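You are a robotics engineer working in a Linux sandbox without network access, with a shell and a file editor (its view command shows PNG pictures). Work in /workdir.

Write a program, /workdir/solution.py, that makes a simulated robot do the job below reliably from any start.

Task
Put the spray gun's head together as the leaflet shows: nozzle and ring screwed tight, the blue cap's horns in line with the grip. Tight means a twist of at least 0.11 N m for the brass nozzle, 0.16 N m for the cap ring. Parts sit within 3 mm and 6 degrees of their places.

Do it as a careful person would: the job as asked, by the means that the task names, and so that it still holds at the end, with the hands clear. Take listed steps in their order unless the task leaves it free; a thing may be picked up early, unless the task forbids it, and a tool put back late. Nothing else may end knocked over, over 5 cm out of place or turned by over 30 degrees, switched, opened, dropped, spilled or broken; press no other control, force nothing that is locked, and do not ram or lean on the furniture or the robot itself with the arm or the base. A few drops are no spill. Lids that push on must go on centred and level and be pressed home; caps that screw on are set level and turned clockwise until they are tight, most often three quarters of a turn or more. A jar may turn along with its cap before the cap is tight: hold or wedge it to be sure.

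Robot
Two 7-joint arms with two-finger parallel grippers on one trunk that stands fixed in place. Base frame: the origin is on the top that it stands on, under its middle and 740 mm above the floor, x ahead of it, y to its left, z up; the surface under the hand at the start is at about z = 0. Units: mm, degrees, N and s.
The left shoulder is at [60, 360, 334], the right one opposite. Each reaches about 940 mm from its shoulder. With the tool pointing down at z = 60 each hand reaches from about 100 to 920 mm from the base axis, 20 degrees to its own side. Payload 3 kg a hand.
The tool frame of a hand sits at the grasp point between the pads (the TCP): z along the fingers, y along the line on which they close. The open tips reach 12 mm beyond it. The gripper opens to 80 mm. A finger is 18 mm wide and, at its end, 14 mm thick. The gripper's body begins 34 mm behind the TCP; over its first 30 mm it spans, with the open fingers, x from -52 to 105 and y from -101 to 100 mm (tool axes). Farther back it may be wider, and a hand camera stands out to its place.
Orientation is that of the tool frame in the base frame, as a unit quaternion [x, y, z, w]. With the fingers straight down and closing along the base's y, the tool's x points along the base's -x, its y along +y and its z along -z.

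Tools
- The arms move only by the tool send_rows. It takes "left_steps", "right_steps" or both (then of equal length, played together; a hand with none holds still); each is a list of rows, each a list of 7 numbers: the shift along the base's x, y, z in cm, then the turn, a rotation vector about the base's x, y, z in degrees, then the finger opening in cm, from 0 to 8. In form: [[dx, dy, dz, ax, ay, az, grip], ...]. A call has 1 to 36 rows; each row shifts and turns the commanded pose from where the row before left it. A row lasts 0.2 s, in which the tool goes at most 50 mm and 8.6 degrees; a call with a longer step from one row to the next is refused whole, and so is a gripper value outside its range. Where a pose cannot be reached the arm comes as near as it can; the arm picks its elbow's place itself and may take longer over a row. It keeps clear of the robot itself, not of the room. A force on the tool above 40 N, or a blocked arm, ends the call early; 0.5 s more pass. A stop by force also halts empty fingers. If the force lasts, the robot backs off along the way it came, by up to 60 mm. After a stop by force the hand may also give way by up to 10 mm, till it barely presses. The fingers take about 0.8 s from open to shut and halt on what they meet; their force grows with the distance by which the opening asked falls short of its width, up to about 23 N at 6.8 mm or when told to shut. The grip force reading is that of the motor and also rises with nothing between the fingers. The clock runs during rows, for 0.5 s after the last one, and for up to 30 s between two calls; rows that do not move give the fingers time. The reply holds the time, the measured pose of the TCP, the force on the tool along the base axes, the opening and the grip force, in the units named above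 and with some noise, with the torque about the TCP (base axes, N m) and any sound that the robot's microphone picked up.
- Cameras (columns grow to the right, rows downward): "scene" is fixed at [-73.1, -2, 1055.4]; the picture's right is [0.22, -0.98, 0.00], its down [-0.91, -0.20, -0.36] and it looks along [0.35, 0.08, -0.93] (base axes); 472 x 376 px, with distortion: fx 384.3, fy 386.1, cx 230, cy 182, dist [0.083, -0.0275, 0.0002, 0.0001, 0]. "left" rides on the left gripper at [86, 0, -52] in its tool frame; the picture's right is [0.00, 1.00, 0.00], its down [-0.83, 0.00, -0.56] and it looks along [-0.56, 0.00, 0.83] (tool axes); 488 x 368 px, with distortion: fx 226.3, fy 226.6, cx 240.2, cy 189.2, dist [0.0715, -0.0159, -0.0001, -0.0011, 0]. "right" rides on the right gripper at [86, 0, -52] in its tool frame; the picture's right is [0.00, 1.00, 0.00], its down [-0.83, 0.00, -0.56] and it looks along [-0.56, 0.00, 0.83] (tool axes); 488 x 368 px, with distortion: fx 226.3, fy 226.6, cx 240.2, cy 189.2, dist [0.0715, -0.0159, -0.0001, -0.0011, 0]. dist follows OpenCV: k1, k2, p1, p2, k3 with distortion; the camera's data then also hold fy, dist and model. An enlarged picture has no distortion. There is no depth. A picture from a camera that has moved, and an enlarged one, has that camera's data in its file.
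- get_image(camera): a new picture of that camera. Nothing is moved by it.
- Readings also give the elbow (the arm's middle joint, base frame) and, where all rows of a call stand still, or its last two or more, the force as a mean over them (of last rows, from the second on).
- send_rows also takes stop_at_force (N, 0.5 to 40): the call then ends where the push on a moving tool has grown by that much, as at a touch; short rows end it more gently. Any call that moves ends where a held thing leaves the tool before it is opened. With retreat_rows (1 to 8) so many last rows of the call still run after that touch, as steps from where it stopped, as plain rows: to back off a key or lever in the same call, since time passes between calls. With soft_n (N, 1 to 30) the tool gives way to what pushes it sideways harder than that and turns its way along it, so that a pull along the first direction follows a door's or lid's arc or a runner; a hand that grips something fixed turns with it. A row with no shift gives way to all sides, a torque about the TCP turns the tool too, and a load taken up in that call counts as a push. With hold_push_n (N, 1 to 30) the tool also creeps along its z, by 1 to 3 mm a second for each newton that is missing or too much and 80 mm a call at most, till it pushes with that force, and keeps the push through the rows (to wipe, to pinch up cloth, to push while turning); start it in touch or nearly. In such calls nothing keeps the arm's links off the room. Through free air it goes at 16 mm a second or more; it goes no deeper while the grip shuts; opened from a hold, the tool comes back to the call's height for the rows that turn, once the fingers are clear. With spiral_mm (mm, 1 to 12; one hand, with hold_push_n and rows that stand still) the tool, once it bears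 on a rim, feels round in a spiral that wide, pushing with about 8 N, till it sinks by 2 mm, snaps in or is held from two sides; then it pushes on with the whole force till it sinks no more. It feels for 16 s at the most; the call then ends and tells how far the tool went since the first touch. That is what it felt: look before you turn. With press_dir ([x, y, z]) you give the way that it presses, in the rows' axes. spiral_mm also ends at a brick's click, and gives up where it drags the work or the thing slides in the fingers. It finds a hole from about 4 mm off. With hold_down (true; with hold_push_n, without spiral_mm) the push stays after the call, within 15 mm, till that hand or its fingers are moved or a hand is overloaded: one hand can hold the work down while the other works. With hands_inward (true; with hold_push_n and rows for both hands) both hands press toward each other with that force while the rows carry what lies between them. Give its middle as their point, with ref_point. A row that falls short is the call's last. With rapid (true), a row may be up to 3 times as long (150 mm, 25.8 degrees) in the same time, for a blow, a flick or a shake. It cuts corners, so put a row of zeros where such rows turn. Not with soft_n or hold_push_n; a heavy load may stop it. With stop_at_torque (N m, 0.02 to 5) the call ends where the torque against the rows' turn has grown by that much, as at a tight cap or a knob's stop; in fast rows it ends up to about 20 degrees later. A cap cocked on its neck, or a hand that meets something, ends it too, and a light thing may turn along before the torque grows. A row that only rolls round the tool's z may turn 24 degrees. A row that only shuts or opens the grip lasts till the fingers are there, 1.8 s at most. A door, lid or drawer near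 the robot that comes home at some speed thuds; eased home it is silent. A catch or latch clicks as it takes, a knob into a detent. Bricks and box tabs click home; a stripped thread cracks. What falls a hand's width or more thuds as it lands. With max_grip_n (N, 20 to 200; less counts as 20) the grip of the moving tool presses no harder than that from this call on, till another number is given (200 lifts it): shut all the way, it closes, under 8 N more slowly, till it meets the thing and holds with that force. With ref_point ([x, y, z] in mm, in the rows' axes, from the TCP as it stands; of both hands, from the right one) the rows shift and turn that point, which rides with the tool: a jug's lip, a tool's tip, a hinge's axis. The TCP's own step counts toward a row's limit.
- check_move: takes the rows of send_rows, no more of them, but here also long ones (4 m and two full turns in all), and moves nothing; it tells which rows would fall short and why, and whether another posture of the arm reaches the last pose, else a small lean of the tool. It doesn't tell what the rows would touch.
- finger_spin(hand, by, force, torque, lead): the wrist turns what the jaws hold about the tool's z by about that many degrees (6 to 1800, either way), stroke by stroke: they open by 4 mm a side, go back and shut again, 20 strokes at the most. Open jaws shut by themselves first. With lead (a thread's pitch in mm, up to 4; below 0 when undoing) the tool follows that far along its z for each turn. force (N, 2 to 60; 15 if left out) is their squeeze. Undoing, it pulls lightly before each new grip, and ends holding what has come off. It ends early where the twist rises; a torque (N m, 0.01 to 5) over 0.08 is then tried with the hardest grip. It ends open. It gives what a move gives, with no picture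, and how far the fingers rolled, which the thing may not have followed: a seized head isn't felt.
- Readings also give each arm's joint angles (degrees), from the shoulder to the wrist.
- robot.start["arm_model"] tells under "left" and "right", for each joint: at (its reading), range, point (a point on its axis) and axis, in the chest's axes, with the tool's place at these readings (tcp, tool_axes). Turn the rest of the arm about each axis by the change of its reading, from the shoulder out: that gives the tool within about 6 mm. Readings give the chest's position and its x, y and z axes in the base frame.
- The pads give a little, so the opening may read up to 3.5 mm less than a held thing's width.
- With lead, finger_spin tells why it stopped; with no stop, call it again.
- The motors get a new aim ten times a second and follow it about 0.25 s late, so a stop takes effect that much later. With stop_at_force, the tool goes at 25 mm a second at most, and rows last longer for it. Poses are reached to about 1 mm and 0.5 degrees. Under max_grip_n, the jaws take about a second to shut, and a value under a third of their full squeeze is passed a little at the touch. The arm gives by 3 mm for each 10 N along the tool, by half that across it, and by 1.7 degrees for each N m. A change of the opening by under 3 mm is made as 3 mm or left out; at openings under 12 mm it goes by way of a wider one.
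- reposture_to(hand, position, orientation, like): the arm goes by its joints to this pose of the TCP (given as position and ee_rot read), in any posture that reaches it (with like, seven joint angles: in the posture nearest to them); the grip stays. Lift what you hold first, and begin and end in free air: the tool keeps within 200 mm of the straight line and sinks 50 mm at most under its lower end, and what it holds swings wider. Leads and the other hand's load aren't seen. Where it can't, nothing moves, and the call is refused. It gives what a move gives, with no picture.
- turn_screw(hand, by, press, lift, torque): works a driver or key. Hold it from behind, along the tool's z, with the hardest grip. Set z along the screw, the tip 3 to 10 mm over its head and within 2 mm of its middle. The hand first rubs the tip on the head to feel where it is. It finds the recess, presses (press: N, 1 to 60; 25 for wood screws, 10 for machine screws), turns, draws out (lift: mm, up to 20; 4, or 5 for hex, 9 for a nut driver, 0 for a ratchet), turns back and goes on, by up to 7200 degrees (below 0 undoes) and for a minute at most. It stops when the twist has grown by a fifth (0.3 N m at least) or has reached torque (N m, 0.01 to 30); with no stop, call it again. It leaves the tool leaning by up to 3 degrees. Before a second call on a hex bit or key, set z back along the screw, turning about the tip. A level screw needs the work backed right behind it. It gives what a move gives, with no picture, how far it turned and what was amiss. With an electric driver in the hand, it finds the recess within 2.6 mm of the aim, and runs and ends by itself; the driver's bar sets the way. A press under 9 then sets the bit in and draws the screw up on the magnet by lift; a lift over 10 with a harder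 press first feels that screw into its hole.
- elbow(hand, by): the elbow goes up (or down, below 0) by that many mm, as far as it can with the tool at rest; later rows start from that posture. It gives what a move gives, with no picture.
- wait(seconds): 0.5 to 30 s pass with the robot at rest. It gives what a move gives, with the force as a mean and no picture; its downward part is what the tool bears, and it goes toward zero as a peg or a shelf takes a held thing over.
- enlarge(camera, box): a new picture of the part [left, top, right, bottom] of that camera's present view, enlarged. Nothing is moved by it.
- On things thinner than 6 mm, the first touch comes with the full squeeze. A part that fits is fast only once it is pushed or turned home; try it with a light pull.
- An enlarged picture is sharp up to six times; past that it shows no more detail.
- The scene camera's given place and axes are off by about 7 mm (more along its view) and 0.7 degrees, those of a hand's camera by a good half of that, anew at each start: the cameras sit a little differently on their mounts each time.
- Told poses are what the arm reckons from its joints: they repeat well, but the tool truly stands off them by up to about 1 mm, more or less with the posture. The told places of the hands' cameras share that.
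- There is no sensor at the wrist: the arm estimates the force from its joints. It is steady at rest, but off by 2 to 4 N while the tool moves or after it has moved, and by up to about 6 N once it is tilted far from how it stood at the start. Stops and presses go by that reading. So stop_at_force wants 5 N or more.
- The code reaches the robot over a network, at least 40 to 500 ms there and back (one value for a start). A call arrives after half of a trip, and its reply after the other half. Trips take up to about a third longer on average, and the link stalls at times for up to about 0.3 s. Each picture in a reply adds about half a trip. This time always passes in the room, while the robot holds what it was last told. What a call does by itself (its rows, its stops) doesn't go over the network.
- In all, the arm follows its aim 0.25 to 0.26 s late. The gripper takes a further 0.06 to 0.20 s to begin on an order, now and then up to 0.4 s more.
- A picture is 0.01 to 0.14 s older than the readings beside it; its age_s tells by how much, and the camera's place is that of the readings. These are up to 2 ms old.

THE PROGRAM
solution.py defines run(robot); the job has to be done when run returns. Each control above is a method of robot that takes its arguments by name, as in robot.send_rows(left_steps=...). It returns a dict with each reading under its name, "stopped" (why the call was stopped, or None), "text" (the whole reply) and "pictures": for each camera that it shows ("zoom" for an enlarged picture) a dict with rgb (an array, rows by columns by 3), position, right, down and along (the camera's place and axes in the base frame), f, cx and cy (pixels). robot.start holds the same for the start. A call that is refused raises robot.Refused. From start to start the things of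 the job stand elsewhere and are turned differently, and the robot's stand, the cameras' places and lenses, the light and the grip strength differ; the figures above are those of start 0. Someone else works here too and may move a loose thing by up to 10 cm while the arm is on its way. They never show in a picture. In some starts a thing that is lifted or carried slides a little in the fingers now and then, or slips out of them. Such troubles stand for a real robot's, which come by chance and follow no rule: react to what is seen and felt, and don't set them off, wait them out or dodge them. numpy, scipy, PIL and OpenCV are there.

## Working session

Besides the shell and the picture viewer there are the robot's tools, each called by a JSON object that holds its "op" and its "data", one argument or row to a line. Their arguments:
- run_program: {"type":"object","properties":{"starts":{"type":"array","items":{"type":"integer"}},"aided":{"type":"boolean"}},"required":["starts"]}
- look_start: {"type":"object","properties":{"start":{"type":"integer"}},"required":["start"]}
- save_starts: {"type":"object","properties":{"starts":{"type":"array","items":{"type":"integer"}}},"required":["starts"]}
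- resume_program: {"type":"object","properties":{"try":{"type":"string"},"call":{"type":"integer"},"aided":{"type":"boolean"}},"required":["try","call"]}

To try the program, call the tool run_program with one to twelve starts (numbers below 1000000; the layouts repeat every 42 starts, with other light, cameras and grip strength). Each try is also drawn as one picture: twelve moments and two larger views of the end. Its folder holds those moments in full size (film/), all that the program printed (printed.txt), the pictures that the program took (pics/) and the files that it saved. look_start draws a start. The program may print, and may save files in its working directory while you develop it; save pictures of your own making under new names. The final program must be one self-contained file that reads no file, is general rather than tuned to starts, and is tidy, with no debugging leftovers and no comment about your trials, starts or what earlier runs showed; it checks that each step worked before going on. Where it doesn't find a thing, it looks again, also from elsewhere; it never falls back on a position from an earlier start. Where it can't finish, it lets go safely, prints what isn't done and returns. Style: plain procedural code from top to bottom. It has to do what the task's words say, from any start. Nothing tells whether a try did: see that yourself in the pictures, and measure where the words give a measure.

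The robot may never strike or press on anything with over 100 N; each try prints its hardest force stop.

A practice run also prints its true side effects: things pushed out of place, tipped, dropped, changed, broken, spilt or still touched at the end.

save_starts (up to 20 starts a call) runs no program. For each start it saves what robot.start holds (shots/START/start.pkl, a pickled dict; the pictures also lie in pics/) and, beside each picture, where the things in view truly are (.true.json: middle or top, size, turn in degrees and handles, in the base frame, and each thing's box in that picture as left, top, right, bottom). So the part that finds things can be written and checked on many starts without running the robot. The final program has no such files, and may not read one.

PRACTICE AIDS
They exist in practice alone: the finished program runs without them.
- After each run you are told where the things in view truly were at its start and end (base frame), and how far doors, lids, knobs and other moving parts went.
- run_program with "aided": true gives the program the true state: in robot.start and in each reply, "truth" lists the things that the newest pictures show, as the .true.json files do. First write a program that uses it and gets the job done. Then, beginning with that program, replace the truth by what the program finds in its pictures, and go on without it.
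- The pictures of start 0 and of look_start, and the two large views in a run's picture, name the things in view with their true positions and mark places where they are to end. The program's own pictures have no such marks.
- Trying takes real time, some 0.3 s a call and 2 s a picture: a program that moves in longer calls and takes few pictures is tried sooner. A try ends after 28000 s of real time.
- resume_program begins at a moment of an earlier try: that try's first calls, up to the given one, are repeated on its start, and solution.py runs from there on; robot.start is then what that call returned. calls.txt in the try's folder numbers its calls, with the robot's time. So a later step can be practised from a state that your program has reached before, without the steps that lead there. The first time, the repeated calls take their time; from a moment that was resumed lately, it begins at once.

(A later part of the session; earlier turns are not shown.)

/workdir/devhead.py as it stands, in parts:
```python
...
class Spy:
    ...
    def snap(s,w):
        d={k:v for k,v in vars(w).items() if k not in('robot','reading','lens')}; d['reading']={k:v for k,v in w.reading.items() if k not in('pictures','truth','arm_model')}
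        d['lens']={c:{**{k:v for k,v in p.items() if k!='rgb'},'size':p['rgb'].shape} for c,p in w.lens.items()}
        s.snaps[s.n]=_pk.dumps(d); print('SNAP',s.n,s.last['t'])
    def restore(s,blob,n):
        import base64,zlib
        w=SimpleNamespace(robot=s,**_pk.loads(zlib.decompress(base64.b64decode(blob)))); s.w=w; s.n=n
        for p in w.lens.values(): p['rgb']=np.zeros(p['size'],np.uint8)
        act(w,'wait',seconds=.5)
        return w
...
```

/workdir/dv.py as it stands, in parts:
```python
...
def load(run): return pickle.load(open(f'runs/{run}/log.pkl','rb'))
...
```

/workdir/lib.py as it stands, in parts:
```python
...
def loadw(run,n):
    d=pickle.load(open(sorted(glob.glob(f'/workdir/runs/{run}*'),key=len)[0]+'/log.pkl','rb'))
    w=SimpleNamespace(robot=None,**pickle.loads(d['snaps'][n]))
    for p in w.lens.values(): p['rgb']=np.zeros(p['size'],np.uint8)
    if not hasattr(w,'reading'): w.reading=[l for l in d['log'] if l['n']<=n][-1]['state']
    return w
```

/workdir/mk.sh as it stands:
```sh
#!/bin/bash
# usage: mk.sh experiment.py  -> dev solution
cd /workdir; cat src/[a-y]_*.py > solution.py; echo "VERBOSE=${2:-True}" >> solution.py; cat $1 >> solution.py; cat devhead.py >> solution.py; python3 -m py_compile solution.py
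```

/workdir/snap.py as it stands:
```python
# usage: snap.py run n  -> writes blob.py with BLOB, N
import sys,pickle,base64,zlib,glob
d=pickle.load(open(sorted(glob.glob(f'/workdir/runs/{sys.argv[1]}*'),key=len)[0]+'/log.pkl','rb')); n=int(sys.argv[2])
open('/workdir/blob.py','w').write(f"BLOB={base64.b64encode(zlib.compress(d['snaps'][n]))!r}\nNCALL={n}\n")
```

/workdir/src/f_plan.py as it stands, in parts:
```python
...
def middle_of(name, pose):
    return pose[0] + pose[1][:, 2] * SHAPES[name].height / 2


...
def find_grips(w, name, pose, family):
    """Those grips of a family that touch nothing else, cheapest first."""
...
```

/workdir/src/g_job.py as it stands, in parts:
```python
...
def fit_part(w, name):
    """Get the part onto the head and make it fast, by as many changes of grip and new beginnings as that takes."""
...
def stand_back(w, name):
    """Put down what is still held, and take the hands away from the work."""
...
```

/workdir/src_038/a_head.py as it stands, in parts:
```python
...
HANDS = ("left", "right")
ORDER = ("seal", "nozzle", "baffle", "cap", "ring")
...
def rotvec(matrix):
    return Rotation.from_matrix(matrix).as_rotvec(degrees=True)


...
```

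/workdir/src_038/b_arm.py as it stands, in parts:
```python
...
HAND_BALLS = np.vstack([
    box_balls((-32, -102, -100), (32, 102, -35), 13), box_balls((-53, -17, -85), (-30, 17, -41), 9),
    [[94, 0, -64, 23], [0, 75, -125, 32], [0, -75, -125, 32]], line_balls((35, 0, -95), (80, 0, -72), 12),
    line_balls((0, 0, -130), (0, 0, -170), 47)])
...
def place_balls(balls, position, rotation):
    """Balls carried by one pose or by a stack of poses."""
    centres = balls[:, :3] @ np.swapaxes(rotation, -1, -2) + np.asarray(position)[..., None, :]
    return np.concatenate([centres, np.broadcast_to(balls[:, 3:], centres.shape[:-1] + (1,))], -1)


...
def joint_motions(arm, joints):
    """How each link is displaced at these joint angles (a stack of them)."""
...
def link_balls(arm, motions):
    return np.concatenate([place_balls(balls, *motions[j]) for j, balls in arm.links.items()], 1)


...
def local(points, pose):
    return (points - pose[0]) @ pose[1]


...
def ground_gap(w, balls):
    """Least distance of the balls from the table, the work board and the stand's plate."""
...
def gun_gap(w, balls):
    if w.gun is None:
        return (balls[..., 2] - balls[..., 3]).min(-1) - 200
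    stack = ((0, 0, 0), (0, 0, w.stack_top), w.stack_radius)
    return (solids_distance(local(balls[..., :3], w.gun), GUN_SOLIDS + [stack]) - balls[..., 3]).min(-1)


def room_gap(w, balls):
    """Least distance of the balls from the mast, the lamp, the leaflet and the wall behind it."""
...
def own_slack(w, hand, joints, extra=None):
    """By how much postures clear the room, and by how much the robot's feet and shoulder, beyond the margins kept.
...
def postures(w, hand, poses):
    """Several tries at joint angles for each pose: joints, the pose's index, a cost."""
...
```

```bash
cd /workdir && cat > cont.py <<'E'
def job(robot):
    w = robot.restore(BLOB, NCALL)
    w.failures = []
    to_do = [n for n in ORDER if n not in w.seated]
    try:
        for name in list(to_do)[:COUNT]:
            fit_part(w, name)
            to_do.remove(name)
        print("The head is done")
    except (Trouble, Setback, robot.Refused) as trouble:
        print(f"Stopping: {trouble}. Not done: {', '.join(to_do)}.")
    stand_back(w, to_do[0] if to_do else None)
E
cat > rs.sh <<'E'
#!/bin/bash
# usage: rs.sh run n count -> solution that continues from snapshot n
cd /workdir; python3 snap.py $1 $2; (cat blob.py; echo "COUNT=${3:-1}"; cat cont.py) > e15.py; ./mk.sh e15.py False
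t=$(grep "^SNAP $2 " runs/$1/dbg.txt | head -1 | cut -d' ' -f3); grep " $t s" runs/$1/calls.txt
E
chmod +x rs.sh; ./rs.sh 038_start128 88 1
```

```text
84 142.4 s reposture_to
```

{"op": "resume_program", "data": {
  "try": "038_start128",
  "call": 84,
  "aided": true
}}

```text
start 128: the program ran to its end; ended at 473 s after 119 calls; force stops 0; side effects: none; picture: runs/039_start128/film.png
truly, at the start (base frame, mm): nozzle seal middle [126.0, 217.0, 5.0], turned -78.0 degrees; air baffle middle [276.0, 334.0, 12.0], turned -31.0 degrees; air cap middle [150.0, -254.0, 18.0], turned -1.0 degrees; brass nozzle middle [316.0, -118.0, 18.0], turned 134.0 degrees; cap ring middle [348.0, -259.0, 11.0], turned 174.0 degrees; spray gun leaflet middle [537.0, 93.0, 133.0], turned -93.0 degrees
truly, at the end (base frame, mm): nozzle seal middle [259.0, 45.0, 153.0], turned -119.0 degrees; air baffle middle [276.0, 334.0, 12.0], turned -31.0 degrees; air cap middle [150.0, -254.0, 18.0], turned -1.0 degrees; brass nozzle middle [260.0, 45.0, 170.0], turned 41.0 degrees; cap ring middle [348.0, -259.0, 11.0], turned 174.0 degrees
```

```bash
cd /workdir && python3 sm.py 039; grep -A12 "GRIP.*sweep" runs/039_start128/dbg.txt | cut -c1-230; ./rs.sh 036_start104 130 1
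```

```text
128: nozL~ nozR* nozL* nozL @ s1093t s1t OK
GRIP nozzle left False sweeping_grips [309.5 -76.4  24.5] [ 0.1  0.7 -0.7] [ 1.  -0.2  0. ] [ -4.2 -27.2   5. ] 1.9
  [119] 206.9 send_r l  p[303.4, -113.5, 58.2] F[-0.4, -2.7, 2.6] T[-0.14, -0.03, -0.01] w79.7/0.1 q[69, 46, 2, 93, -23, 86, -18]  
  [120] 209.7 send_r l {'stop_at_force': 12} p[309.5, -76.7, 24.7] F[1.3, -1.1, 2.9] T[-0.34, 0.12, 0.14] w79.7/0.0 q[67, 46, 2, 100, -24, 79, -17]  
  [121] 212.3 send_r l {'stop_at_force': 12} p[354.1, -83.6, 24.7] F[-0.2, -1.5, 1.7] T[-0.18, -0.08, -0.03] w79.7/0.0 q[65, 49, 0, 94, -26, 81, -21]  
  [122] 215.3 send_r l {'stop_at_force': 20} p[347.2, -120.8, 58.5] F[-1.0, 0.0, 2.9] T[-0.4, -0.06, 0.03] w79.7/0.0 q[67, 50, 1, 86, -24, 88, -22]  
   recognise nozzle [325.4 -64.1  18. ] 88 [70. 92. 99.]
   board [0. 0.] [0.]
SNAP 123 215.3
  [124] 221.9 repost l  p[347.2, -121.1, 260.5] F[1.2, -1.1, 3.4] T[-0.34, 0.08, 0.05] w79.7/0.0 q[66, 32, 2, 85, -25, 105, -28] dq1  
  [125] 223.9 repost l  p[505.9, 148.8, 372.2] F[-0.6, -0.8, 1.8] T[-0.03, -0.12, -0.06] w79.7/0.0 q[32, 6, 1, 103, -16, 98, -32] dq1  
  [126] 226.0 repost l  p[458.7, 415.4, 438.0] F[1.2, -1.5, 1.4] T[0.25, -0.01, -0.12] w79.7/0.1 q[-4, -20, 0, 122, -8, 92, -36] dq1  
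  [127] 228.0 repost l  p[298.9, 560.9, 457.5] F[0.1, -1.6, 1.5] T[0.2, -0.01, 0.01] w79.7/0.0 q[-41, -45, 0, 140, 0, 85, -40] dq1  
  [128] 229.2 send_r r  p[-16.7, -793.8, 364.5] F[0.0, -1.2, 0.5] T[0.26, -0.01, 0.02] w33.0/0.1 q[-101, -20, 1, 135, 0, 65, -40]  
125 222.0 s reposture_to
```

{"op": "resume_program", "data": {
  "try": "036_start104",
  "call": 125,
  "aided": true
}}

```text
start 104: the program ran to its end; ended at 494 s after 104 calls; force stops 0; side effects: none; picture: runs/040_start104/film.png
truly, at the start (base frame, mm): nozzle seal middle [171.0, 152.0, 5.0], turned 144.0 degrees; air baffle middle [228.0, 235.0, 14.0], turned -110.0 degrees; air cap middle [225.0, -184.0, 27.0], turned -53.0 degrees; brass nozzle middle [224.0, -271.0, 18.0], turned -159.0 degrees; cap ring middle [302.0, -298.0, 16.0], turned -156.0 degrees; spray gun leaflet middle [571.0, 50.0, 133.0], turned -87.0 degrees; spray gun middle [310.0, 13.0, 93.0], turned -90.0 degrees; spray gun work board middle [330.0, 0.0, 5.0], turned -90.0 degrees
truly, at the end (base frame, mm): nozzle seal middle [310.0, -5.0, 153.0], turned 94.0 degrees; air baffle middle [228.0, 235.0, 14.0], turned -110.0 degrees; air cap middle [225.0, -184.0, 27.0], turned -53.0 degrees; brass nozzle middle [310.0, -5.0, 170.0], turned 38.0 degrees; cap ring middle [302.0, -298.0, 16.0], turned -157.0 degrees
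```

```bash
cd /workdir && python3 sm.py 040; grep -A6 "GRIP.*sweep" runs/040_start104/dbg.txt | cut -c1-200; grep -n "Beginning" runs/038_start124/dbg.txt; grep -B14 "askew in the fingers" runs/038_start124/dbg.txt | cut -c1-250; grep -B3 -A3 "NO ROUTE" runs/038_start125/dbg.txt | cut -c1-200
```

```text
104: nozR~ nozL* nozL* nozL s1062t s22t OK
GRIP nozzle right False sweeping_grips [ 307.3 -153.8   29. ] [-0.6  0.5 -0.7] [0.6 0.8 0. ] [-6.1 23.1  3.2] 5.7
  [157] 274.1 send_r r  p[336.3, -177.2, 63.1] F[2.2, 1.2, 0.3] T[0.01, 0.13, 0.27] w79.9/0.0 q[25, 17, -8, 148, 50, 59, 14]  
  [158] 276.7 send_r r {'stop_at_force': 12} p[306.6, -154.0, 28.4] F[2.4, 1.3, 1.2] T[0.15, -0.16, 0.25] w79.9/0.1 q[28, 22, -4, 149, 58, 54, 10]  
  [159] 279.1 send_r r {'stop_at_force': 12} p[278.3, -187.9, 29.2] F[2.4, 2.1, 0.9] T[-0.08, 0.07, 0.35] w79.9/0.1 q[26, 19, -5, 155, 57, 52, 6]  
  [160] 281.9 send_r r {'stop_at_force': 20} p[307.1, -212.6, 61.9] F[1.3, 2.1, 0.3] T[0.01, -0.06, 0.26] w79.9/0.0 q[23, 14, -10, 154, 48, 57, 10]  
   recognise nozzle [ 292.1 -154.5   16.1] 120 [81. 97. 99.]
   board [0. 0.] [0.]
106:The nozzle: it has slipped out of the fingers. Beginning again.
153:The nozzle: it has slipped out of the fingers. Beginning again.
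172:The nozzle: it has slipped out of the fingers. Beginning again.
276:The baffle: it sits askew in the fingers. Beginning again.
329:The cap: it has slipped out of the fingers. Beginning again.
LEVEL baffle [ 0.   0.7 12.7]
  [211] 437.4 send_r r  p[309.3, 44.7, 175.0] F[-0.1, 0.7, 0.4] T[-0.05, -0.17, 0.0] w42.0/0.0 q[46, 2, 13, 142, -4, 35, -108]  
SNAP 211 437.4
  [212] 438.7 send_r r  p[309.1, 44.5, 203.8] F[-0.2, 0.2, 0.3] T[0.08, -0.12, -0.04] w42.0/0.0 q[46, -1, 13, 141, -2, 39, -109]  
  [213] 439.7 send_r r  p[309.4, 44.0, 203.8] F[-0.1, -0.8, 0.4] T[0.16, 0.03, -0.05] w42.0/0.0 q[46, -1, 13, 141, 0, 40, -111]  
   head [309.5  44.1 149. ] [0.  0.1 0.2] 0.68
   on gun baffle [-1.   0.3 14. ] [ 5.2 15.2  0.9] 0.78 0.72
  [215] 441.6 send_r r  p[309.4, 44.1, 203.8] F[-0.1, -0.7, 0.4] T[0.16, 0.02, -0.05] w42.0/0.1 q[46, -1, 13, 141, 0, 40, -111]  
  [216] 443.4 send_r r {'stop_at_force': 10} p[309.4, 44.0, 176.0] F[-0.4, 0.2, 1.3] T[0.02, -0.13, -0.12] w42.0/0.0 q[45, 2, 13, 142, -1, 36, -110]  
  [217] 444.4 send_r r  p[309.4, 44.3, 175.8] F[-0.1, 2.3, 1.0] T[-0.05, -0.17, -0.17] w31.1/29.1 q[45, 2, 13, 142, -1, 36, -110]  
  [218] 447.0 send_r r {'stop_at_force': 20} p[309.2, 43.4, 219.5] F[-0.7, -1.4, 0.0] T[0.31, -0.15, -0.14] w31.1/29.3 q[45, -3, 13, 140, 1, 43, -111]  
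  [219] 448.7 repost r  p[309.2, 45.3, 261.6] F[-0.1, -0.3, -0.9] T[0.2, -0.22, -0.07] w31.1/28.8 q[44, -5, 14, 135, 1, 54, -86] dq4  
  [220] 451.4 repost r  p[310.4, 46.8, 234.6] F[1.3, 0.5, 1.1] T[0.04, -0.06, -0.06] w30.9/29.2 q[57, 4, 3, 126, -3, 66, -7] dq0  
   held baffle [-1.   0.  12.8] | [-1.1 -0.2 13. ] ax[16.2  1.8] y-167 0.76 | [-1.2 -0.2 13. ] ax[16.2  2.1] y-167 0.77
The baffle: it sits askew in the fingers. Beginning again.
HORN 0.5813083642203054
SNAP 205 444.2
  [206] 447.3 send_r l  p[208.7, -4.3, 215.1] F[-1.9, -0.6, 0.8] T[0.13, -0.16, -0.05] w58.0/0.0 q[56, -16, 12, 155, 5, 41, -60]  
NO ROUTE left [ 56.1 -16.1  12.4 155.2   4.9  40.7 -60.2] [ 27.5  29.6  58.1 140.  -63.4  47.1 -88.3]
  [207] 451.7 send_r l {'stop_at_force': 20} p[208.3, -3.9, 244.6] F[-1.0, -1.8, 0.7] T[0.06, 0.01, -0.09] w58.0/0.1 q[56, -20, 12, 154, 5, 46, -61]  
  [208] 454.6 repost l  p[420.0, 266.9, 353.9] F[-0.7, -1.7, 0.7] T[0.16, -0.13, -0.03] w58.0/0.0 q[9, -33, 5, 147, 2, 65, -50] dq1  
  [209] 456.7 repost l  p[299.2, 560.5, 457.4] F[-0.7, -1.8, 0.2] T[0.24, -0.18, 0.01] w58.0/0.0 q[-41, -45, 1, 140, 0, 85, -40] dq1  
  [210] 457.7 send_r r  p[382.2, -388.4, 537.8] F[0.3, -0.8, 0.3] T[0.19, -0.01, -0.14] w58.6/0.1 q[-4, -40, -1, 125, 0, 95, -40]  
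NO ROUTE right [ -3.8 -40.1  -0.8 125.1  -0.4  94.9 -39.5] [ 83.4  -2.3   1.4 169.3 -61.3  22.8  -5.4]
  [211] 463.3 send_r r {'stop_at_force': 20} p[381.7, -388.3, 568.2] F[0.2, -0.8, 0.5] T[0.13, -0.15, -0.18] w58.6/0.2 q[-4, -38, -1, 119, 0, 99, -40]  
  [212] 467.0 repost r  p[395.2, -298.5, 450.3] F[-1.0, -0.7, -0.8] T[0.15, -0.13, -0.07] w58.6/0.0 q[30, -39, -10, 136, -16, 86, -29] dq0  
  [213] 468.6 repost r  p[341.2, -182.3, 329.7] F[0.4, -0.4, 1.2] T[0.11, -0.08, -0.1] w58.6/0.0 q[62, -38, -17, 153, -31, 74, -20] dq3  
```

```bash
cd /workdir && cat > t44.py <<'E'
from t8 import *
for run,name,n in (('035_start58','nozzle',127),('034_start21','seal',43)):
    d=pickle.load(open(f'runs/{run}/log.pkl','rb')); w=loadw(run,n)
    cand=[l['parts'][name] for l in d['log'] if l['parts'] and name in l['parts'] and l['n']>n]
    p=middle_of(name,cand[0]); print(run,p,'leaflet',w.leaflet[0],rotvec(w.leaflet[1]),'local',local(p,w.leaflet),[np.hypot(*(p-a.foot)[:2]) for a in w.arms.values()])
    for f in (seating_grips,turning_grips,carrying_grips,sweeping_grips): print(f.__name__,len(find_grips(w,name,cand[0],f)))
E
python3 t44.py; ls runs/035_start58/film | head -20
```

```text
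035_start58 [549.86 -45.56  12.27] leaflet [521.13 160.61   0.  ] [ 0.35 27.   -1.47] local [  24.83 -205.35   26.42] [np.float64(636.0814751654067), np.float64(581.9613510836045)]
seating_grips 0
turning_grips 0
carrying_grips 0
sweeping_grips 0
034_start21 [166.83 385.95   6.35] leaflet [498.59 152.2    0.  ] [-0.94 26.99  3.93] local [-283.23  256.33 -137.19] [np.float64(110.05980054594619), np.float64(753.678339958792)]
seating_grips 72
turning_grips 210
carrying_grips 142
sweeping_grips 69
00_0s.png
01_38s.png
02_78s.png
03_117s.png
04_165s.png
05_233s.png
06_290s.png
07_409s.png
08_566s.png
09_707s.png
10_835s.png
11_968s.png
```

View /workdir/runs/035_start58/film.png

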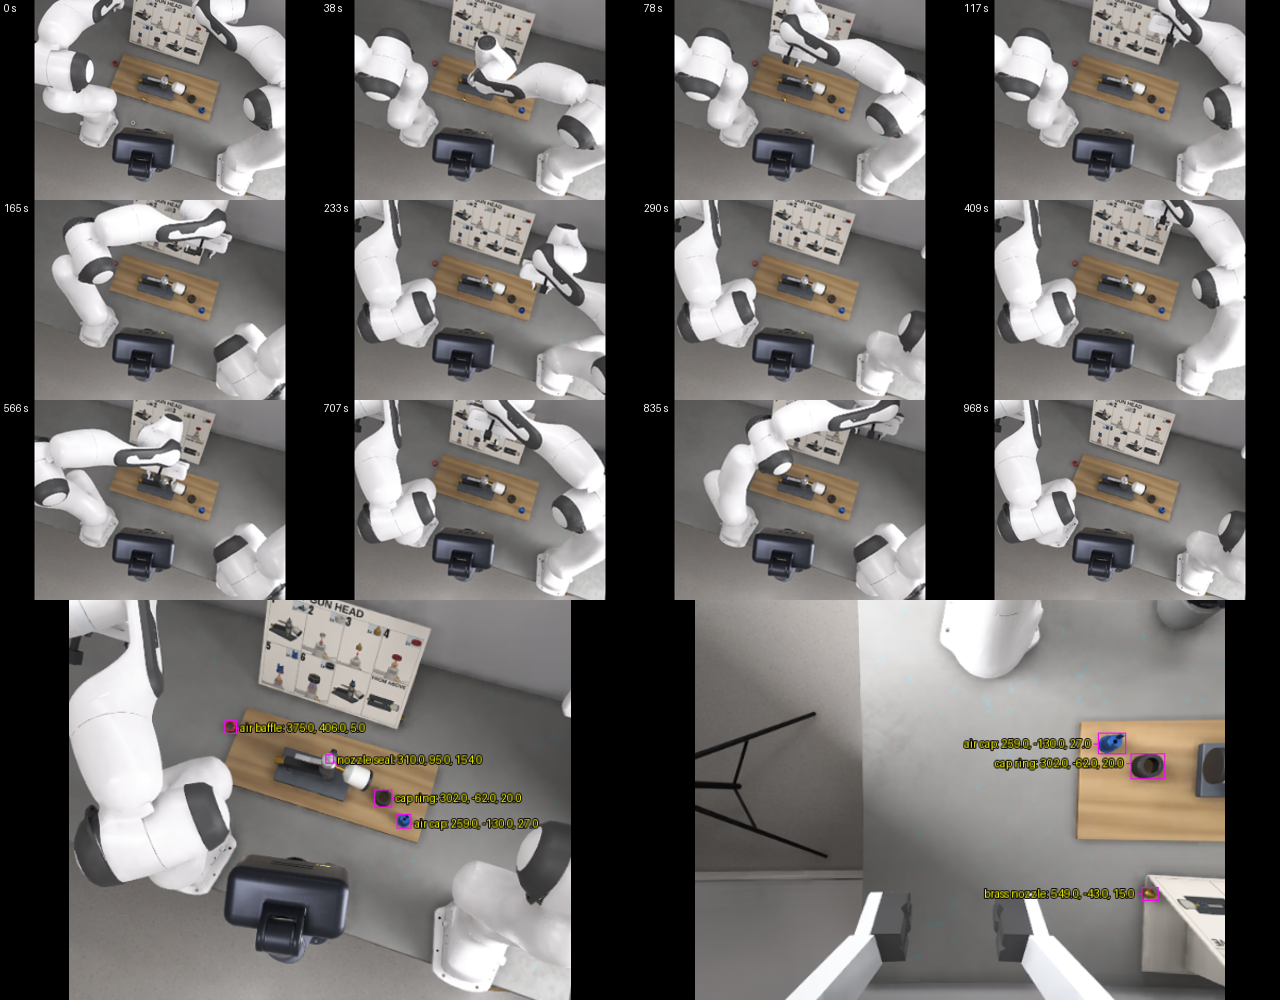

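```bash
cd /workdir && ./mk.sh e0.py False && cp -r src src_041
```

```text
(no output)
```

{"op": "run_program", "data": {
  "starts": [132,133,134,135,136,137,138,139,140,141,142,143],
  "aided": true
}}

```text
start 132: the program ran to its end; ended at 604 s after 242 calls; force stops 0; side effects: none; picture: runs/041_start132/film.png
truly, at the start (base frame, mm): nozzle seal middle [130.0, 151.0, 14.0], turned 45.0 degrees; air baffle middle [232.0, 285.0, 12.0], turned -129.0 degrees; air cap middle [362.0, 75.0, 22.0], turned -17.0 degrees; brass nozzle middle [321.0, -102.0, 18.0], turned -16.0 degrees; cap ring middle [209.0, -188.0, 20.0], turned 121.0 degrees; spray gun leaflet middle [502.0, 2.0, 133.0], turned -89.0 degrees; spray gun middle [210.0, 13.0, 93.0], turned -90.0 degrees; spray gun work board middle [230.0, 0.0, 5.0], turned -90.0 degrees
truly, at the end (base frame, mm): air cap middle [210.0, -4.0, 176.0], turned 88.0 degrees; brass nozzle middle [210.0, -4.0, 170.0], turned -39.0 degrees; cap ring middle [210.0, -4.0, 154.0], turned 160.0 degrees

start 133: the program ran to its end; ended at 662 s after 259 calls; force stops 0; side effects: none; picture: runs/041_start133/film.png
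truly, at the start (base frame, mm): nozzle seal middle [252.0, 217.0, 14.0], turned -79.0 degrees; air baffle middle [289.0, 297.0, 5.0], turned -144.0 degrees; air cap middle [303.0, -318.0, 14.0], turned 170.0 degrees; cap ring middle [456.0, 76.0, 17.0], turned 37.0 degrees; spray gun leaflet middle [613.0, -56.0, 133.0], turned -93.0 degrees; spray gun middle [310.0, 13.0, 93.0], turned -90.0 degrees
truly, at the end (base frame, mm): air cap middle [309.0, -4.0, 176.0], turned -90.0 degrees; cap ring middle [310.0, -5.0, 154.0], turned 66.0 degrees

start 134: the program ran to its end; ended at 558 s after 226 calls; force stops 0; side effects: none; picture: runs/041_start134/film.png
truly, at the start (base frame, mm): air baffle middle [427.0, 127.0, 14.0], turned -72.0 degrees; air cap middle [216.0, -222.0, 27.0], turned 98.0 degrees; brass nozzle middle [314.0, -178.0, 18.0], turned -45.0 degrees; cap ring middle [398.0, -253.0, 20.0], turned -43.0 degrees; spray gun leaflet middle [567.0, 51.0, 133.0], turned -88.0 degrees
truly, at the end (base frame, mm): air cap middle [310.0, -5.0, 176.0], turned 91.0 degrees; cap ring middle [310.0, -5.0, 154.0], turned -43.0 degrees

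start 135: the program ran to its end; ended at 578 s after 253 calls; force stops 0; side effects: none; picture: runs/041_start135/film.png
truly, at the start (base frame, mm): air baffle middle [420.0, 254.0, 14.0], turned -97.0 degrees; air cap middle [316.0, -308.0, 18.0], turned -142.0 degrees; cap ring middle [404.0, -90.0, 20.0], turned -151.0 degrees; spray gun leaflet middle [576.0, -70.0, 133.0], turned -92.0 degrees
truly, at the end (base frame, mm): nozzle seal middle [310.0, -5.0, 153.0], turned -129.0 degrees; air baffle middle [310.0, -5.0, 154.0], turned -110.0 degrees; air cap middle [309.0, -5.0, 176.0], turned -91.0 degrees; brass nozzle middle [310.0, -5.0, 170.0], turned 100.0 degrees; cap ring middle [310.0, -5.0, 154.0], turned -162.0 degrees

start 136: the program ran to its end; ended at 629 s after 249 calls; force stops 0; side effects: none; picture: runs/041_start136/film.png
truly, at the start (base frame, mm): nozzle seal middle [155.0, 150.0, 5.0], turned 9.0 degrees; air baffle middle [420.0, 25.0, 14.0], turned -42.0 degrees; air cap middle [196.0, -55.0, 22.0], turned -37.0 degrees; brass nozzle middle [309.0, -186.0, 18.0], turned -77.0 degrees; cap ring middle [303.0, -259.0, 20.0], turned 99.0 degrees; spray gun leaflet middle [604.0, -65.0, 133.0], turned -90.0 degrees; spray gun middle [310.0, 13.0, 93.0], turned -90.0 degrees
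truly, at the end (base frame, mm): nozzle seal middle [310.0, -6.0, 153.0], turned -50.0 degrees; air baffle middle [310.0, -5.0, 154.0], turned 5.0 degrees; air cap middle [310.0, -5.0, 176.0], turned 89.0 degrees; brass nozzle middle [310.0, -5.0, 170.0], turned -131.0 degrees; cap ring middle [310.0, -5.0, 154.0], turned 11.0 degrees

start 137: the program ran to its end; ended at 584 s after 250 calls; force stops 0; side effects: none; picture: runs/041_start137/film.png
truly, at the start (base frame, mm): air baffle middle [217.0, 237.0, 11.0], turned -29.0 degrees; air cap middle [293.0, -215.0, 27.0], turned 88.0 degrees; cap ring middle [217.0, -303.0, 20.0], turned 95.0 degrees; spray gun leaflet middle [536.0, 3.0, 133.0], turned -96.0 degrees
truly, at the end (base frame, mm): nozzle seal middle [261.0, -54.0, 153.0], turned -89.0 degrees; air baffle middle [260.0, -55.0, 154.0], turned -6.0 degrees; air cap middle [261.0, -55.0, 176.0], turned 91.0 degrees; brass nozzle middle [260.0, -55.0, 170.0], turned -156.0 degrees; cap ring middle [260.0, -55.0, 154.0], turned 43.0 degrees

start 138: the program ran to its end; ended at 637 s after 264 calls; force stops 0; side effects: none; picture: runs/041_start138/film.png
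truly, at the start (base frame, mm): nozzle seal middle [237.0, 220.0, 14.0], turned 103.0 degrees; air baffle middle [382.0, 276.0, 14.0], turned 174.0 degrees; air cap middle [202.0, 67.0, 23.0], turned 86.0 degrees; brass nozzle middle [199.0, -255.0, 9.0], turned -148.0 degrees; cap ring middle [216.0, -75.0, 20.0], turned 45.0 degrees; spray gun leaflet middle [575.0, -58.0, 133.0], turned -88.0 degrees; spray gun middle [310.0, 13.0, 93.0], turned -90.0 degrees; spray gun work board middle [330.0, 0.0, 5.0], turned -90.0 degrees
truly, at the end (base frame, mm): nozzle seal middle [310.0, -5.0, 153.0], turned 121.0 degrees; air baffle middle [310.0, -6.0, 154.0], turned 174.0 degrees; air cap middle [310.0, -5.0, 176.0], turned 92.0 degrees; brass nozzle middle [310.0, -5.0, 170.0], turned -136.0 degrees; cap ring middle [310.0, -5.0, 154.0], turned 6.0 degrees

start 139: the program ran to its end; ended at 640 s after 242 calls; force stops 0; side effects: none; picture: runs/041_start139/film.png
truly, at the start (base frame, mm): nozzle seal middle [253.0, 175.0, 14.0], turned -4.0 degrees; air baffle middle [363.0, 308.0, 5.0], turned -99.0 degrees; air cap middle [403.0, -135.0, 27.0], turned 61.0 degrees; brass nozzle middle [218.0, -50.0, 18.0], turned -123.0 degrees; cap ring middle [263.0, -292.0, 17.0], turned 20.0 degrees; spray gun leaflet middle [602.0, 12.0, 133.0], turned -93.0 degrees
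truly, at the end (base frame, mm): air cap middle [309.0, -5.0, 176.0], turned 90.0 degrees; brass nozzle middle [310.0, -4.0, 170.0], turned 150.0 degrees; cap ring middle [310.0, -4.0, 154.0], turned -69.0 degrees

start 140: the program ran to its end; ended at 292 s after 129 calls; force stops 0; side effects: none; picture: runs/041_start140/film.png
truly, at the start (base frame, mm): nozzle seal middle [228.0, 82.0, 14.0], turned -102.0 degrees; air baffle middle [227.0, 151.0, 14.0], turned -20.0 degrees; air cap middle [230.0, -256.0, 27.0], turned 73.0 degrees; brass nozzle middle [358.0, -311.0, 18.0], turned 135.0 degrees; cap ring middle [410.0, -50.0, 20.0], turned -121.0 degrees; spray gun leaflet middle [573.0, -110.0, 133.0], turned -94.0 degrees; spray gun middle [310.0, -87.0, 93.0], turned -90.0 degrees; spray gun work board middle [330.0, -100.0, 5.0], turned -90.0 degrees
truly, at the end (base frame, mm): nozzle seal middle [310.0, -105.0, 154.0], turned -82.0 degrees; air baffle middle [227.0, 151.0, 14.0], turned -20.0 degrees; air cap middle [230.0, -256.0, 27.0], turned 73.0 degrees; brass nozzle middle [371.0, -185.0, 18.0], turned -35.0 degrees; cap ring middle [410.0, -50.0, 20.0], turned -121.0 degrees; spray gun middle [310.0, -87.0, 93.0], turned -90.0 degrees; spray gun leaflet middle [573.0, -110.0, 133.0], turned -94.0 degrees; spray gun work board middle [330.0, -100.0, 5.0], turned -90.0 degrees

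start 141: the program ran to its end; ended at 548 s after 202 calls; force stops 0; side effects: none; picture: runs/041_start141/film.png
truly, at the start (base frame, mm): nozzle seal middle [232.0, 176.0, 14.0], turned -45.0 degrees; air baffle middle [223.0, 248.0, 14.0], turned -150.0 degrees; air cap middle [225.0, -41.0, 27.0], turned -77.0 degrees; brass nozzle middle [330.0, -207.0, 18.0], turned 136.0 degrees; cap ring middle [271.0, -307.0, 11.0], turned -1.0 degrees; spray gun leaflet middle [588.0, -35.0, 133.0], turned -83.0 degrees
truly, at the end (base frame, mm): air cap middle [310.0, -5.0, 176.0], turned -91.0 degrees; brass nozzle middle [310.0, -5.0, 170.0], turned -89.0 degrees; cap ring middle [310.0, -5.0, 154.0], turned 80.0 degrees

start 142: the program ran to its end; ended at 666 s after 250 calls; force stops 1, the hardest at 40 N; side effects: none; picture: runs/041_start142/film.png
truly, at the start (base frame, mm): nozzle seal middle [85.0, 193.0, 5.0], turned 112.0 degrees; air baffle middle [375.0, 406.0, 5.0], turned -29.0 degrees; air cap middle [259.0, -130.0, 27.0], turned 152.0 degrees; brass nozzle middle [219.0, 175.0, 18.0], turned -19.0 degrees; cap ring middle [302.0, -62.0, 20.0], turned -161.0 degrees; spray gun leaflet middle [617.0, 164.0, 133.0], turned -92.0 degrees; spray gun middle [310.0, 113.0, 93.0], turned -90.0 degrees; spray gun work board middle [330.0, 100.0, 5.0], turned -90.0 degrees
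truly, at the end (base frame, mm): nozzle seal middle [309.0, 95.0, 153.0], turned 24.0 degrees; air baffle middle [308.0, 95.0, 154.0], turned -29.0 degrees; air cap middle [308.0, 95.0, 176.0], turned 87.0 degrees; brass nozzle middle [309.0, 95.0, 170.0], turned 36.0 degrees; cap ring middle [309.0, 95.0, 154.0], turned -110.0 degrees

start 143: the program ran to its end; ended at 627 s after 224 calls; force stops 0; side effects: none; picture: runs/041_start143/film.png
truly, at the start (base frame, mm): nozzle seal middle [174.0, 192.0, 14.0], turned -175.0 degrees; air baffle middle [279.0, 216.0, 14.0], turned -112.0 degrees; air cap middle [330.0, -165.0, 27.0], turned -20.0 degrees; brass nozzle middle [235.0, -161.0, 18.0], turned -151.0 degrees; cap ring middle [148.0, -43.0, 16.0], turned -14.0 degrees; spray gun leaflet middle [532.0, -53.0, 133.0], turned -87.0 degrees
truly, at the end (base frame, mm): air cap middle [260.0, -4.0, 176.0], turned 89.0 degrees; brass nozzle middle [260.0, -4.0, 170.0], turned -33.0 degrees; cap ring middle [260.0, -4.0, 154.0], turned 4.0 degrees
```

```bash
cd /workdir && python3 sm.py 041; echo; grep -v "^  \[\|CHECK\|board \[" runs/041_start140/dbg.txt | cut -c1-220 | sed -n '14,75p'; grep -B8 -A6 "passed its limit" runs/041_start142/dbg.txt | cut -c1-330
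```

```text
132: <22 The seal: it is not where it was seen> seaR @ nozR* nozR* nozR s980 s115t s2t bafR* bafR @ capR @ h-0.1 rinL s960 s106t s1t h-1.8 OK
133: seaR @ nozL* nozL* nozL @ s1062t s22t bafR capR* [155 slip] <156 The cap: it has slipped out of the fingers> capR* capR [186 slip] <187 The cap: it has slipped out of the fingers> capR @ h0.1 rinR s970 s87t s2t h0.3 OK
134: seaR nozL* nozL @ s1100 s2t s2t bafR @ capL @ h-0.7 rinL s1061t s1t h-3.9 s-120 h-3.9 h1.2 s86t s2t h2.8 OK
135: <23 The seal: it is not where it was seen> seaR [37 slip] <38 The seal: it has slipped out of the fingers> seaR [63 slip] <64 The seal: it has slipped out of the fingers> seaR @ nozL* nozL @ s1073t s22t bafR capL h-0.8 rinR s1022t s2t h-1.4 OK
136: seaR nozL* nozL* nozL @ s1056t s62t bafL @ capL @ h-1.0 rinL @ s960 s141t s1t h-6.2 s-120 h-6.2 h1.9 h-0.1 s88t s1t h-2.1 OK
137: seaR @ nozR* nozR s1071t s22t <105 The baffle: it is not where it was seen> bafR* bafR @ capL @ h-2.1 h-0.2 rinL* rinL @ s960 s87t s2t h-0.2 OK
138: seaR @ nozL^ <68 The nozzle: it is not where it was seen> nozL* nozL* nozL* nozL @ s970 s135t s90 s2t bafR @ capR @ h1.8 rinL @ s1071t s1t h0.8 OK
139: seaR @ nozR* nozR @ s1120 s11t s2t bafR capL @ h-1.5 rinL* rinL s950 s111t s1t h-4.5 s-120 h-4.5 h3.0 h0.5 s111t s1t h1.4 OK
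140: seaL @ nozL* [54 slip] <55 The nozzle: it has slipped out of the fingers> nozR^ [73 slip] <74 The nozzle: it has slipped out of the fingers> <76 The nozzle: no hand gets at it> <82 The nozzle: no hand gets at it> <88 The nozzle: no hand gets at it> <94 The nozzle: no hand gets at it> <100 The nozzle: no hand gets at it> <106 The nozzle: no hand gets at it> <112 The nozzle: no hand gets at it> <118 The nozzle: no hand gets at it> <124 The nozzle: no hand gets at it> <124 Stopping: the nozzle could not be put on. Not done: nozzle, baffle, cap, ring.>
141: seaR @ nozL* nozL* nozL s1094t s2t bafR @ capL h-0.2 rinL s1071t s1t h-1.6 OK
142: seaR @ nozR* [54 slip] <55 The nozzle: it has slipped out of the fingers> nozR* [69 slip] <70 The nozzle: it has slipped out of the fingers> nozR s1040 s63t s2t bafL* bafL !!142 <144 The baffle: the fingers did not get round it> bafL capL @ h-0.4 rinL* rinL s970 s87t s1t h-3.1 OK
143: seaR @ nozL* nozL* nozR @ s1056t s22t bafR @ capL h3.2 h0.9 rinL @ s940 s135t s2t h-2.0 OK

LEVEL seal [ 0.3  0.2 14.8]
LEVEL seal [-0.6  0.6  0.8]
SNAP 40 48.1
   head [ 310.  -104.8  149.3] [ 0.2 -0.1  0.1] 0.67
   on gun seal [-0.   0.2  0.2] [-0.2 -0.1 -0. ] 0.61 0.02
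SNAP 42 49.3
   recognise nozzle [ 359.4 -309.4   19. ] 90 [ 79.  88. 100.]
GRIP nozzle left False turning_grips [ 352.9 -318.8   29. ] [-0.3  0.  -1. ] [ 0.7 -0.7 -0.2] [ 0.8  0.  10.3] 11.5
   held nozzle [ 0.1 -0.  10.8] | [-0.8  0.1 11.2] ax[56.5  0. ] y168 0.70 | [-2.3  0.1 11.9] ax[57.1  0. ] y167 0.72
SNAP 53 71.0
The nozzle: it has slipped out of the fingers. Beginning again.
SNAP 56 81.4
   recognise nozzle [ 388.8 -202.9   18.6] 93 [63. 96. 99.]
   recognise baffle [229.6 148.7  13.7] 1 [ 80.  78. 100.]
   recognise cap [ 231.7 -256.9   26.9] 0 [ 75.  89. 100.]
   recognise ring [411.7 -51.3  19.8] 1 [72. 92. 89.]
   recognise nozzle [ 388.4 -201.3   18.9] 90 [72. 94. 99.]
GRIP nozzle right False carrying_grips [ 390.2 -201.7   29.1] [-0.1 -0.2 -1. ] [-0.5 -0.8  0.2] [ 2.8  9.  12.6] 16.3
The nozzle: it has slipped out of the fingers. Beginning again.
SNAP 75 127.1
   recognise nozzle [ 369.6 -185.1   18.5] 93 [64. 96. 99.]
   recognise baffle [226.  152.2  13.7] 1 [ 85.  78. 100.]
   recognise cap [ 229.2 -255.3   27. ] 0 [ 78.  88. 100.]
   recognise ring [409.1 -49.6  20.2] 1 [74. 91. 90.]
The nozzle: no hand gets at it. Beginning again.
SNAP 81 131.1
   recognise nozzle [ 369.6 -185.1   18.4] 91 [62. 95. 99.]
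   recognise baffle [226.1 151.9  13.8] 1 [ 86.  78. 100.]
   recognise cap [ 229.3 -255.5   27. ] 0 [ 75.  87. 100.]
   recognise ring [409.  -49.8  20.9] 0 [75. 91. 91.]
The nozzle: no hand gets at it. Beginning again.
SNAP 87 151.1
   recognise nozzle [ 369.7 -185.    18.4] 91 [64. 95. 99.]
   recognise baffle [226.1 151.9  13.7] 1 [ 85.  77. 100.]
   recognise cap [ 229.3 -255.5   27. ] 0 [ 75.  87. 100.]
   recognise ring [409.  -49.7  20.6] 0 [75. 91. 91.]
The nozzle: no hand gets at it. Beginning again.
SNAP 93 170.3
   recognise nozzle [ 369.7 -185.    18.4] 91 [63. 95. 99.]
   recognise baffle [226.1 151.9  13.7] 1 [ 85.  77. 100.]
   recognise cap [ 229.3 -255.5   27. ] 0 [ 75.  88. 100.]
   recognise ring [409.  -49.8  20.9] 0 [76. 91. 91.]
The nozzle: no hand gets at it. Beginning again.
SNAP 99 189.5
   recognise nozzle [ 369.7 -185.    18.4] 91 [64. 95. 99.]
   recognise baffle [226.1 151.9  13.7] 1 [ 84.  78. 100.]
   recognise cap [ 229.3 -255.5   27. ] 0 [ 76.  88. 100.]
   recognise ring [409.  -49.8  20.8] 0 [76. 92. 91.]
The nozzle: no hand gets at it. Beginning again.
SNAP 105 210.1
   recognise nozzle [ 369.6 -185.    18.4] 91 [63. 95. 99.]
   recognise baffle [226.1 151.9  13.7] 1 [ 84.  77. 100.]
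   recognise cap [ 229.3 -255.5   27. ] 0 [ 76.  87. 100.]
   recognise ring [409.  -49.9  20.6] 2 [75. 92. 91.]
The nozzle: no hand gets at it. Beginning again.
SNAP 111 231.1
   recognise nozzle [ 369.7 -185.    18.4] 91 [63. 95. 99.]
   recognise baffle [226.1 151.9  13.7] 1 [ 84.  78. 100.]
   recognise cap [ 229.3 -255.5   27. ] 0 [ 76.  87. 100.]
   recognise ring [409.1 -49.8  20.5] 2 [74. 92. 91.]
The nozzle: no hand gets at it. Beginning again.
SNAP 117 251.2
  [136] 359.3 repost l  p[467.9, 480.0, 93.0] F[2.9, -2.2, 0.4] T[0.1, 0.04, -0.27] w46.8/0.0 q[-53, 22, 31, 131, 3, 58, 12] dq2  
  [137] 361.5 repost l  p[480.2, 457.9, 62.7] F[2.0, -1.4, -0.3] T[0.04, 0.19, 0.04] w46.8/0.0 q[-70, 25, 48, 146, -50, 25, -23] dq2  
   recognise baffle [480.  455.5   3.9] 1 [ 88.  78. 100.]
   board [0. 0.] [0.]
   CHECK {'stopped': None, 'text': 'every row is in reach', 'every row is in reach': '', 'pictures': {}}
GRIP baffle left True seating_grips [480.  455.5  12.4] [ 0. -0. -1.] [0.7 0.7 0. ] [ 0.  0. 13.] 1.3
  [140] 364.4 send_r l  p[479.8, 456.2, 62.5] F[1.2, -1.5, 0.3] T[0.11, 0.05, 0.04] w46.8/0.0 q[-69, 25, 48, 146, -49, 24, -22]  
  [141] 367.2 send_r l {'stop_at_force': 12} p[479.9, 455.8, 12.3] F[0.4, -0.8, 0.4] T[-0.06, -0.07, 0.04] w46.8/0.1 q[-59, 33, 36, 142, -61, 21, -14]  
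  [142] 368.3 send_r l  p[479.2, 455.3, 12.7] F[0.9, -0.5, 0.6] T[0.0, -0.03, -0.02] w41.2/0.1 q[-60, 33, 36, 142, -61, 21, -14] stopped in row 1 (left hand): the force on the tool passed its limit at 40 N (the readings are from after the stop); the commanded pose is now the measured one ['stops so far: 1, the hardest at 40 N', 
  [143] 369.3 send_r l  p[479.3, 455.3, 12.7] F[0.9, -0.5, 0.5] T[0.01, -0.04, -0.02] w45.2/0.0 q[-60, 33, 36, 142, -61, 21, -14]  ['stops so far: 1, the hardest at 40 N']
  [144] 372.2 send_r l {'stop_at_force': 20} p[479.5, 455.9, 62.2] F[0.4, -1.6, -0.7] T[0.11, 0.05, -0.09] w45.2/0.0 q[-68, 25, 47, 146, -48, 24, -24]  ['stops so far: 1, the hardest at 40 N']
The baffle: the fingers did not get round it. Beginning again.
SNAP 144 372.2
  [145] 374.4 repost l  p[489.7, 484.1, 165.8] F[1.5, -0.6, -0.6] T[-0.22, 0.12, 0.06] w45.2/0.1 q[-34, 9, 24, 132, -24, 61, -11] dq1  ['stops so far: 1, the hardest at 40 N']
  [146] 376.3 repost l  p[463.2, 348.1, 357.9] F[0.8, -1.0, 0.4] T[-0.15, 0.08, -0.02] w45.2/0.0 q[-3, -6, 5, 119, 1, 98, 1] dq3  ['stops so far: 1, the hardest at 40 N']
```

```bash
cd /workdir && cat > t45.py <<'E'
from t8 import *
run,name,n='041_start140','nozzle',81
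d=pickle.load(open(f'runs/{run}/log.pkl','rb')); w=loadw(run,n)
pose=[l['parts'][name] for l in d['log'] if l['parts'] and name in l['parts'] and l['n']>n][0]; w.parts[name]=pose
p=middle_of(name,pose); print(p,pose[1][:,2],'gun',w.gun[0],local(p,w.gun),'leaflet',w.leaflet[0],rotvec(w.leaflet[1]))
for f in (turning_grips,carrying_grips,sweeping_grips):
    g=find_grips(w,name,pose,f); print(f.__name__,len(g))
    for x in g[:6]:
        print('   ',round(x.cost,1),x.pose[0],x.pose[1][:,2],x.pose[1][:,1])
        for h in HANDS:
            j,ow,c=postures(w,h,[x.pose])
            if len(j):
                room,own=own_slack(w,h,j); k=np.argmax(np.minimum(room,own)); m=joint_motions(w.arms[h],j[k:k+1]); L=link_balls(w.arms[h],m)
                print('       ',h,len(j),j[k].round(),'room %.0f own %.0f'%(room[k],own[k]),'ground',ground_gap(w,L)-20,'gun',gun_gap(w,L)-15,'room',room_gap(w,L)-12,room_gap(w,place_balls(HAND_BALLS,*x.pose))-8)
E
python3 t45.py
```

```text
[ 369.62 -185.08   18.36] [ 0.58  0.81 -0.02] gun [ 310.02 -104.82  149.33] [  59.35  -80.45 -130.98] leaflet [ 479.09 -105.01    0.  ] [ 1.06 26.99 -4.42]
turning_grips 0
carrying_grips 0
sweeping_grips 0
```

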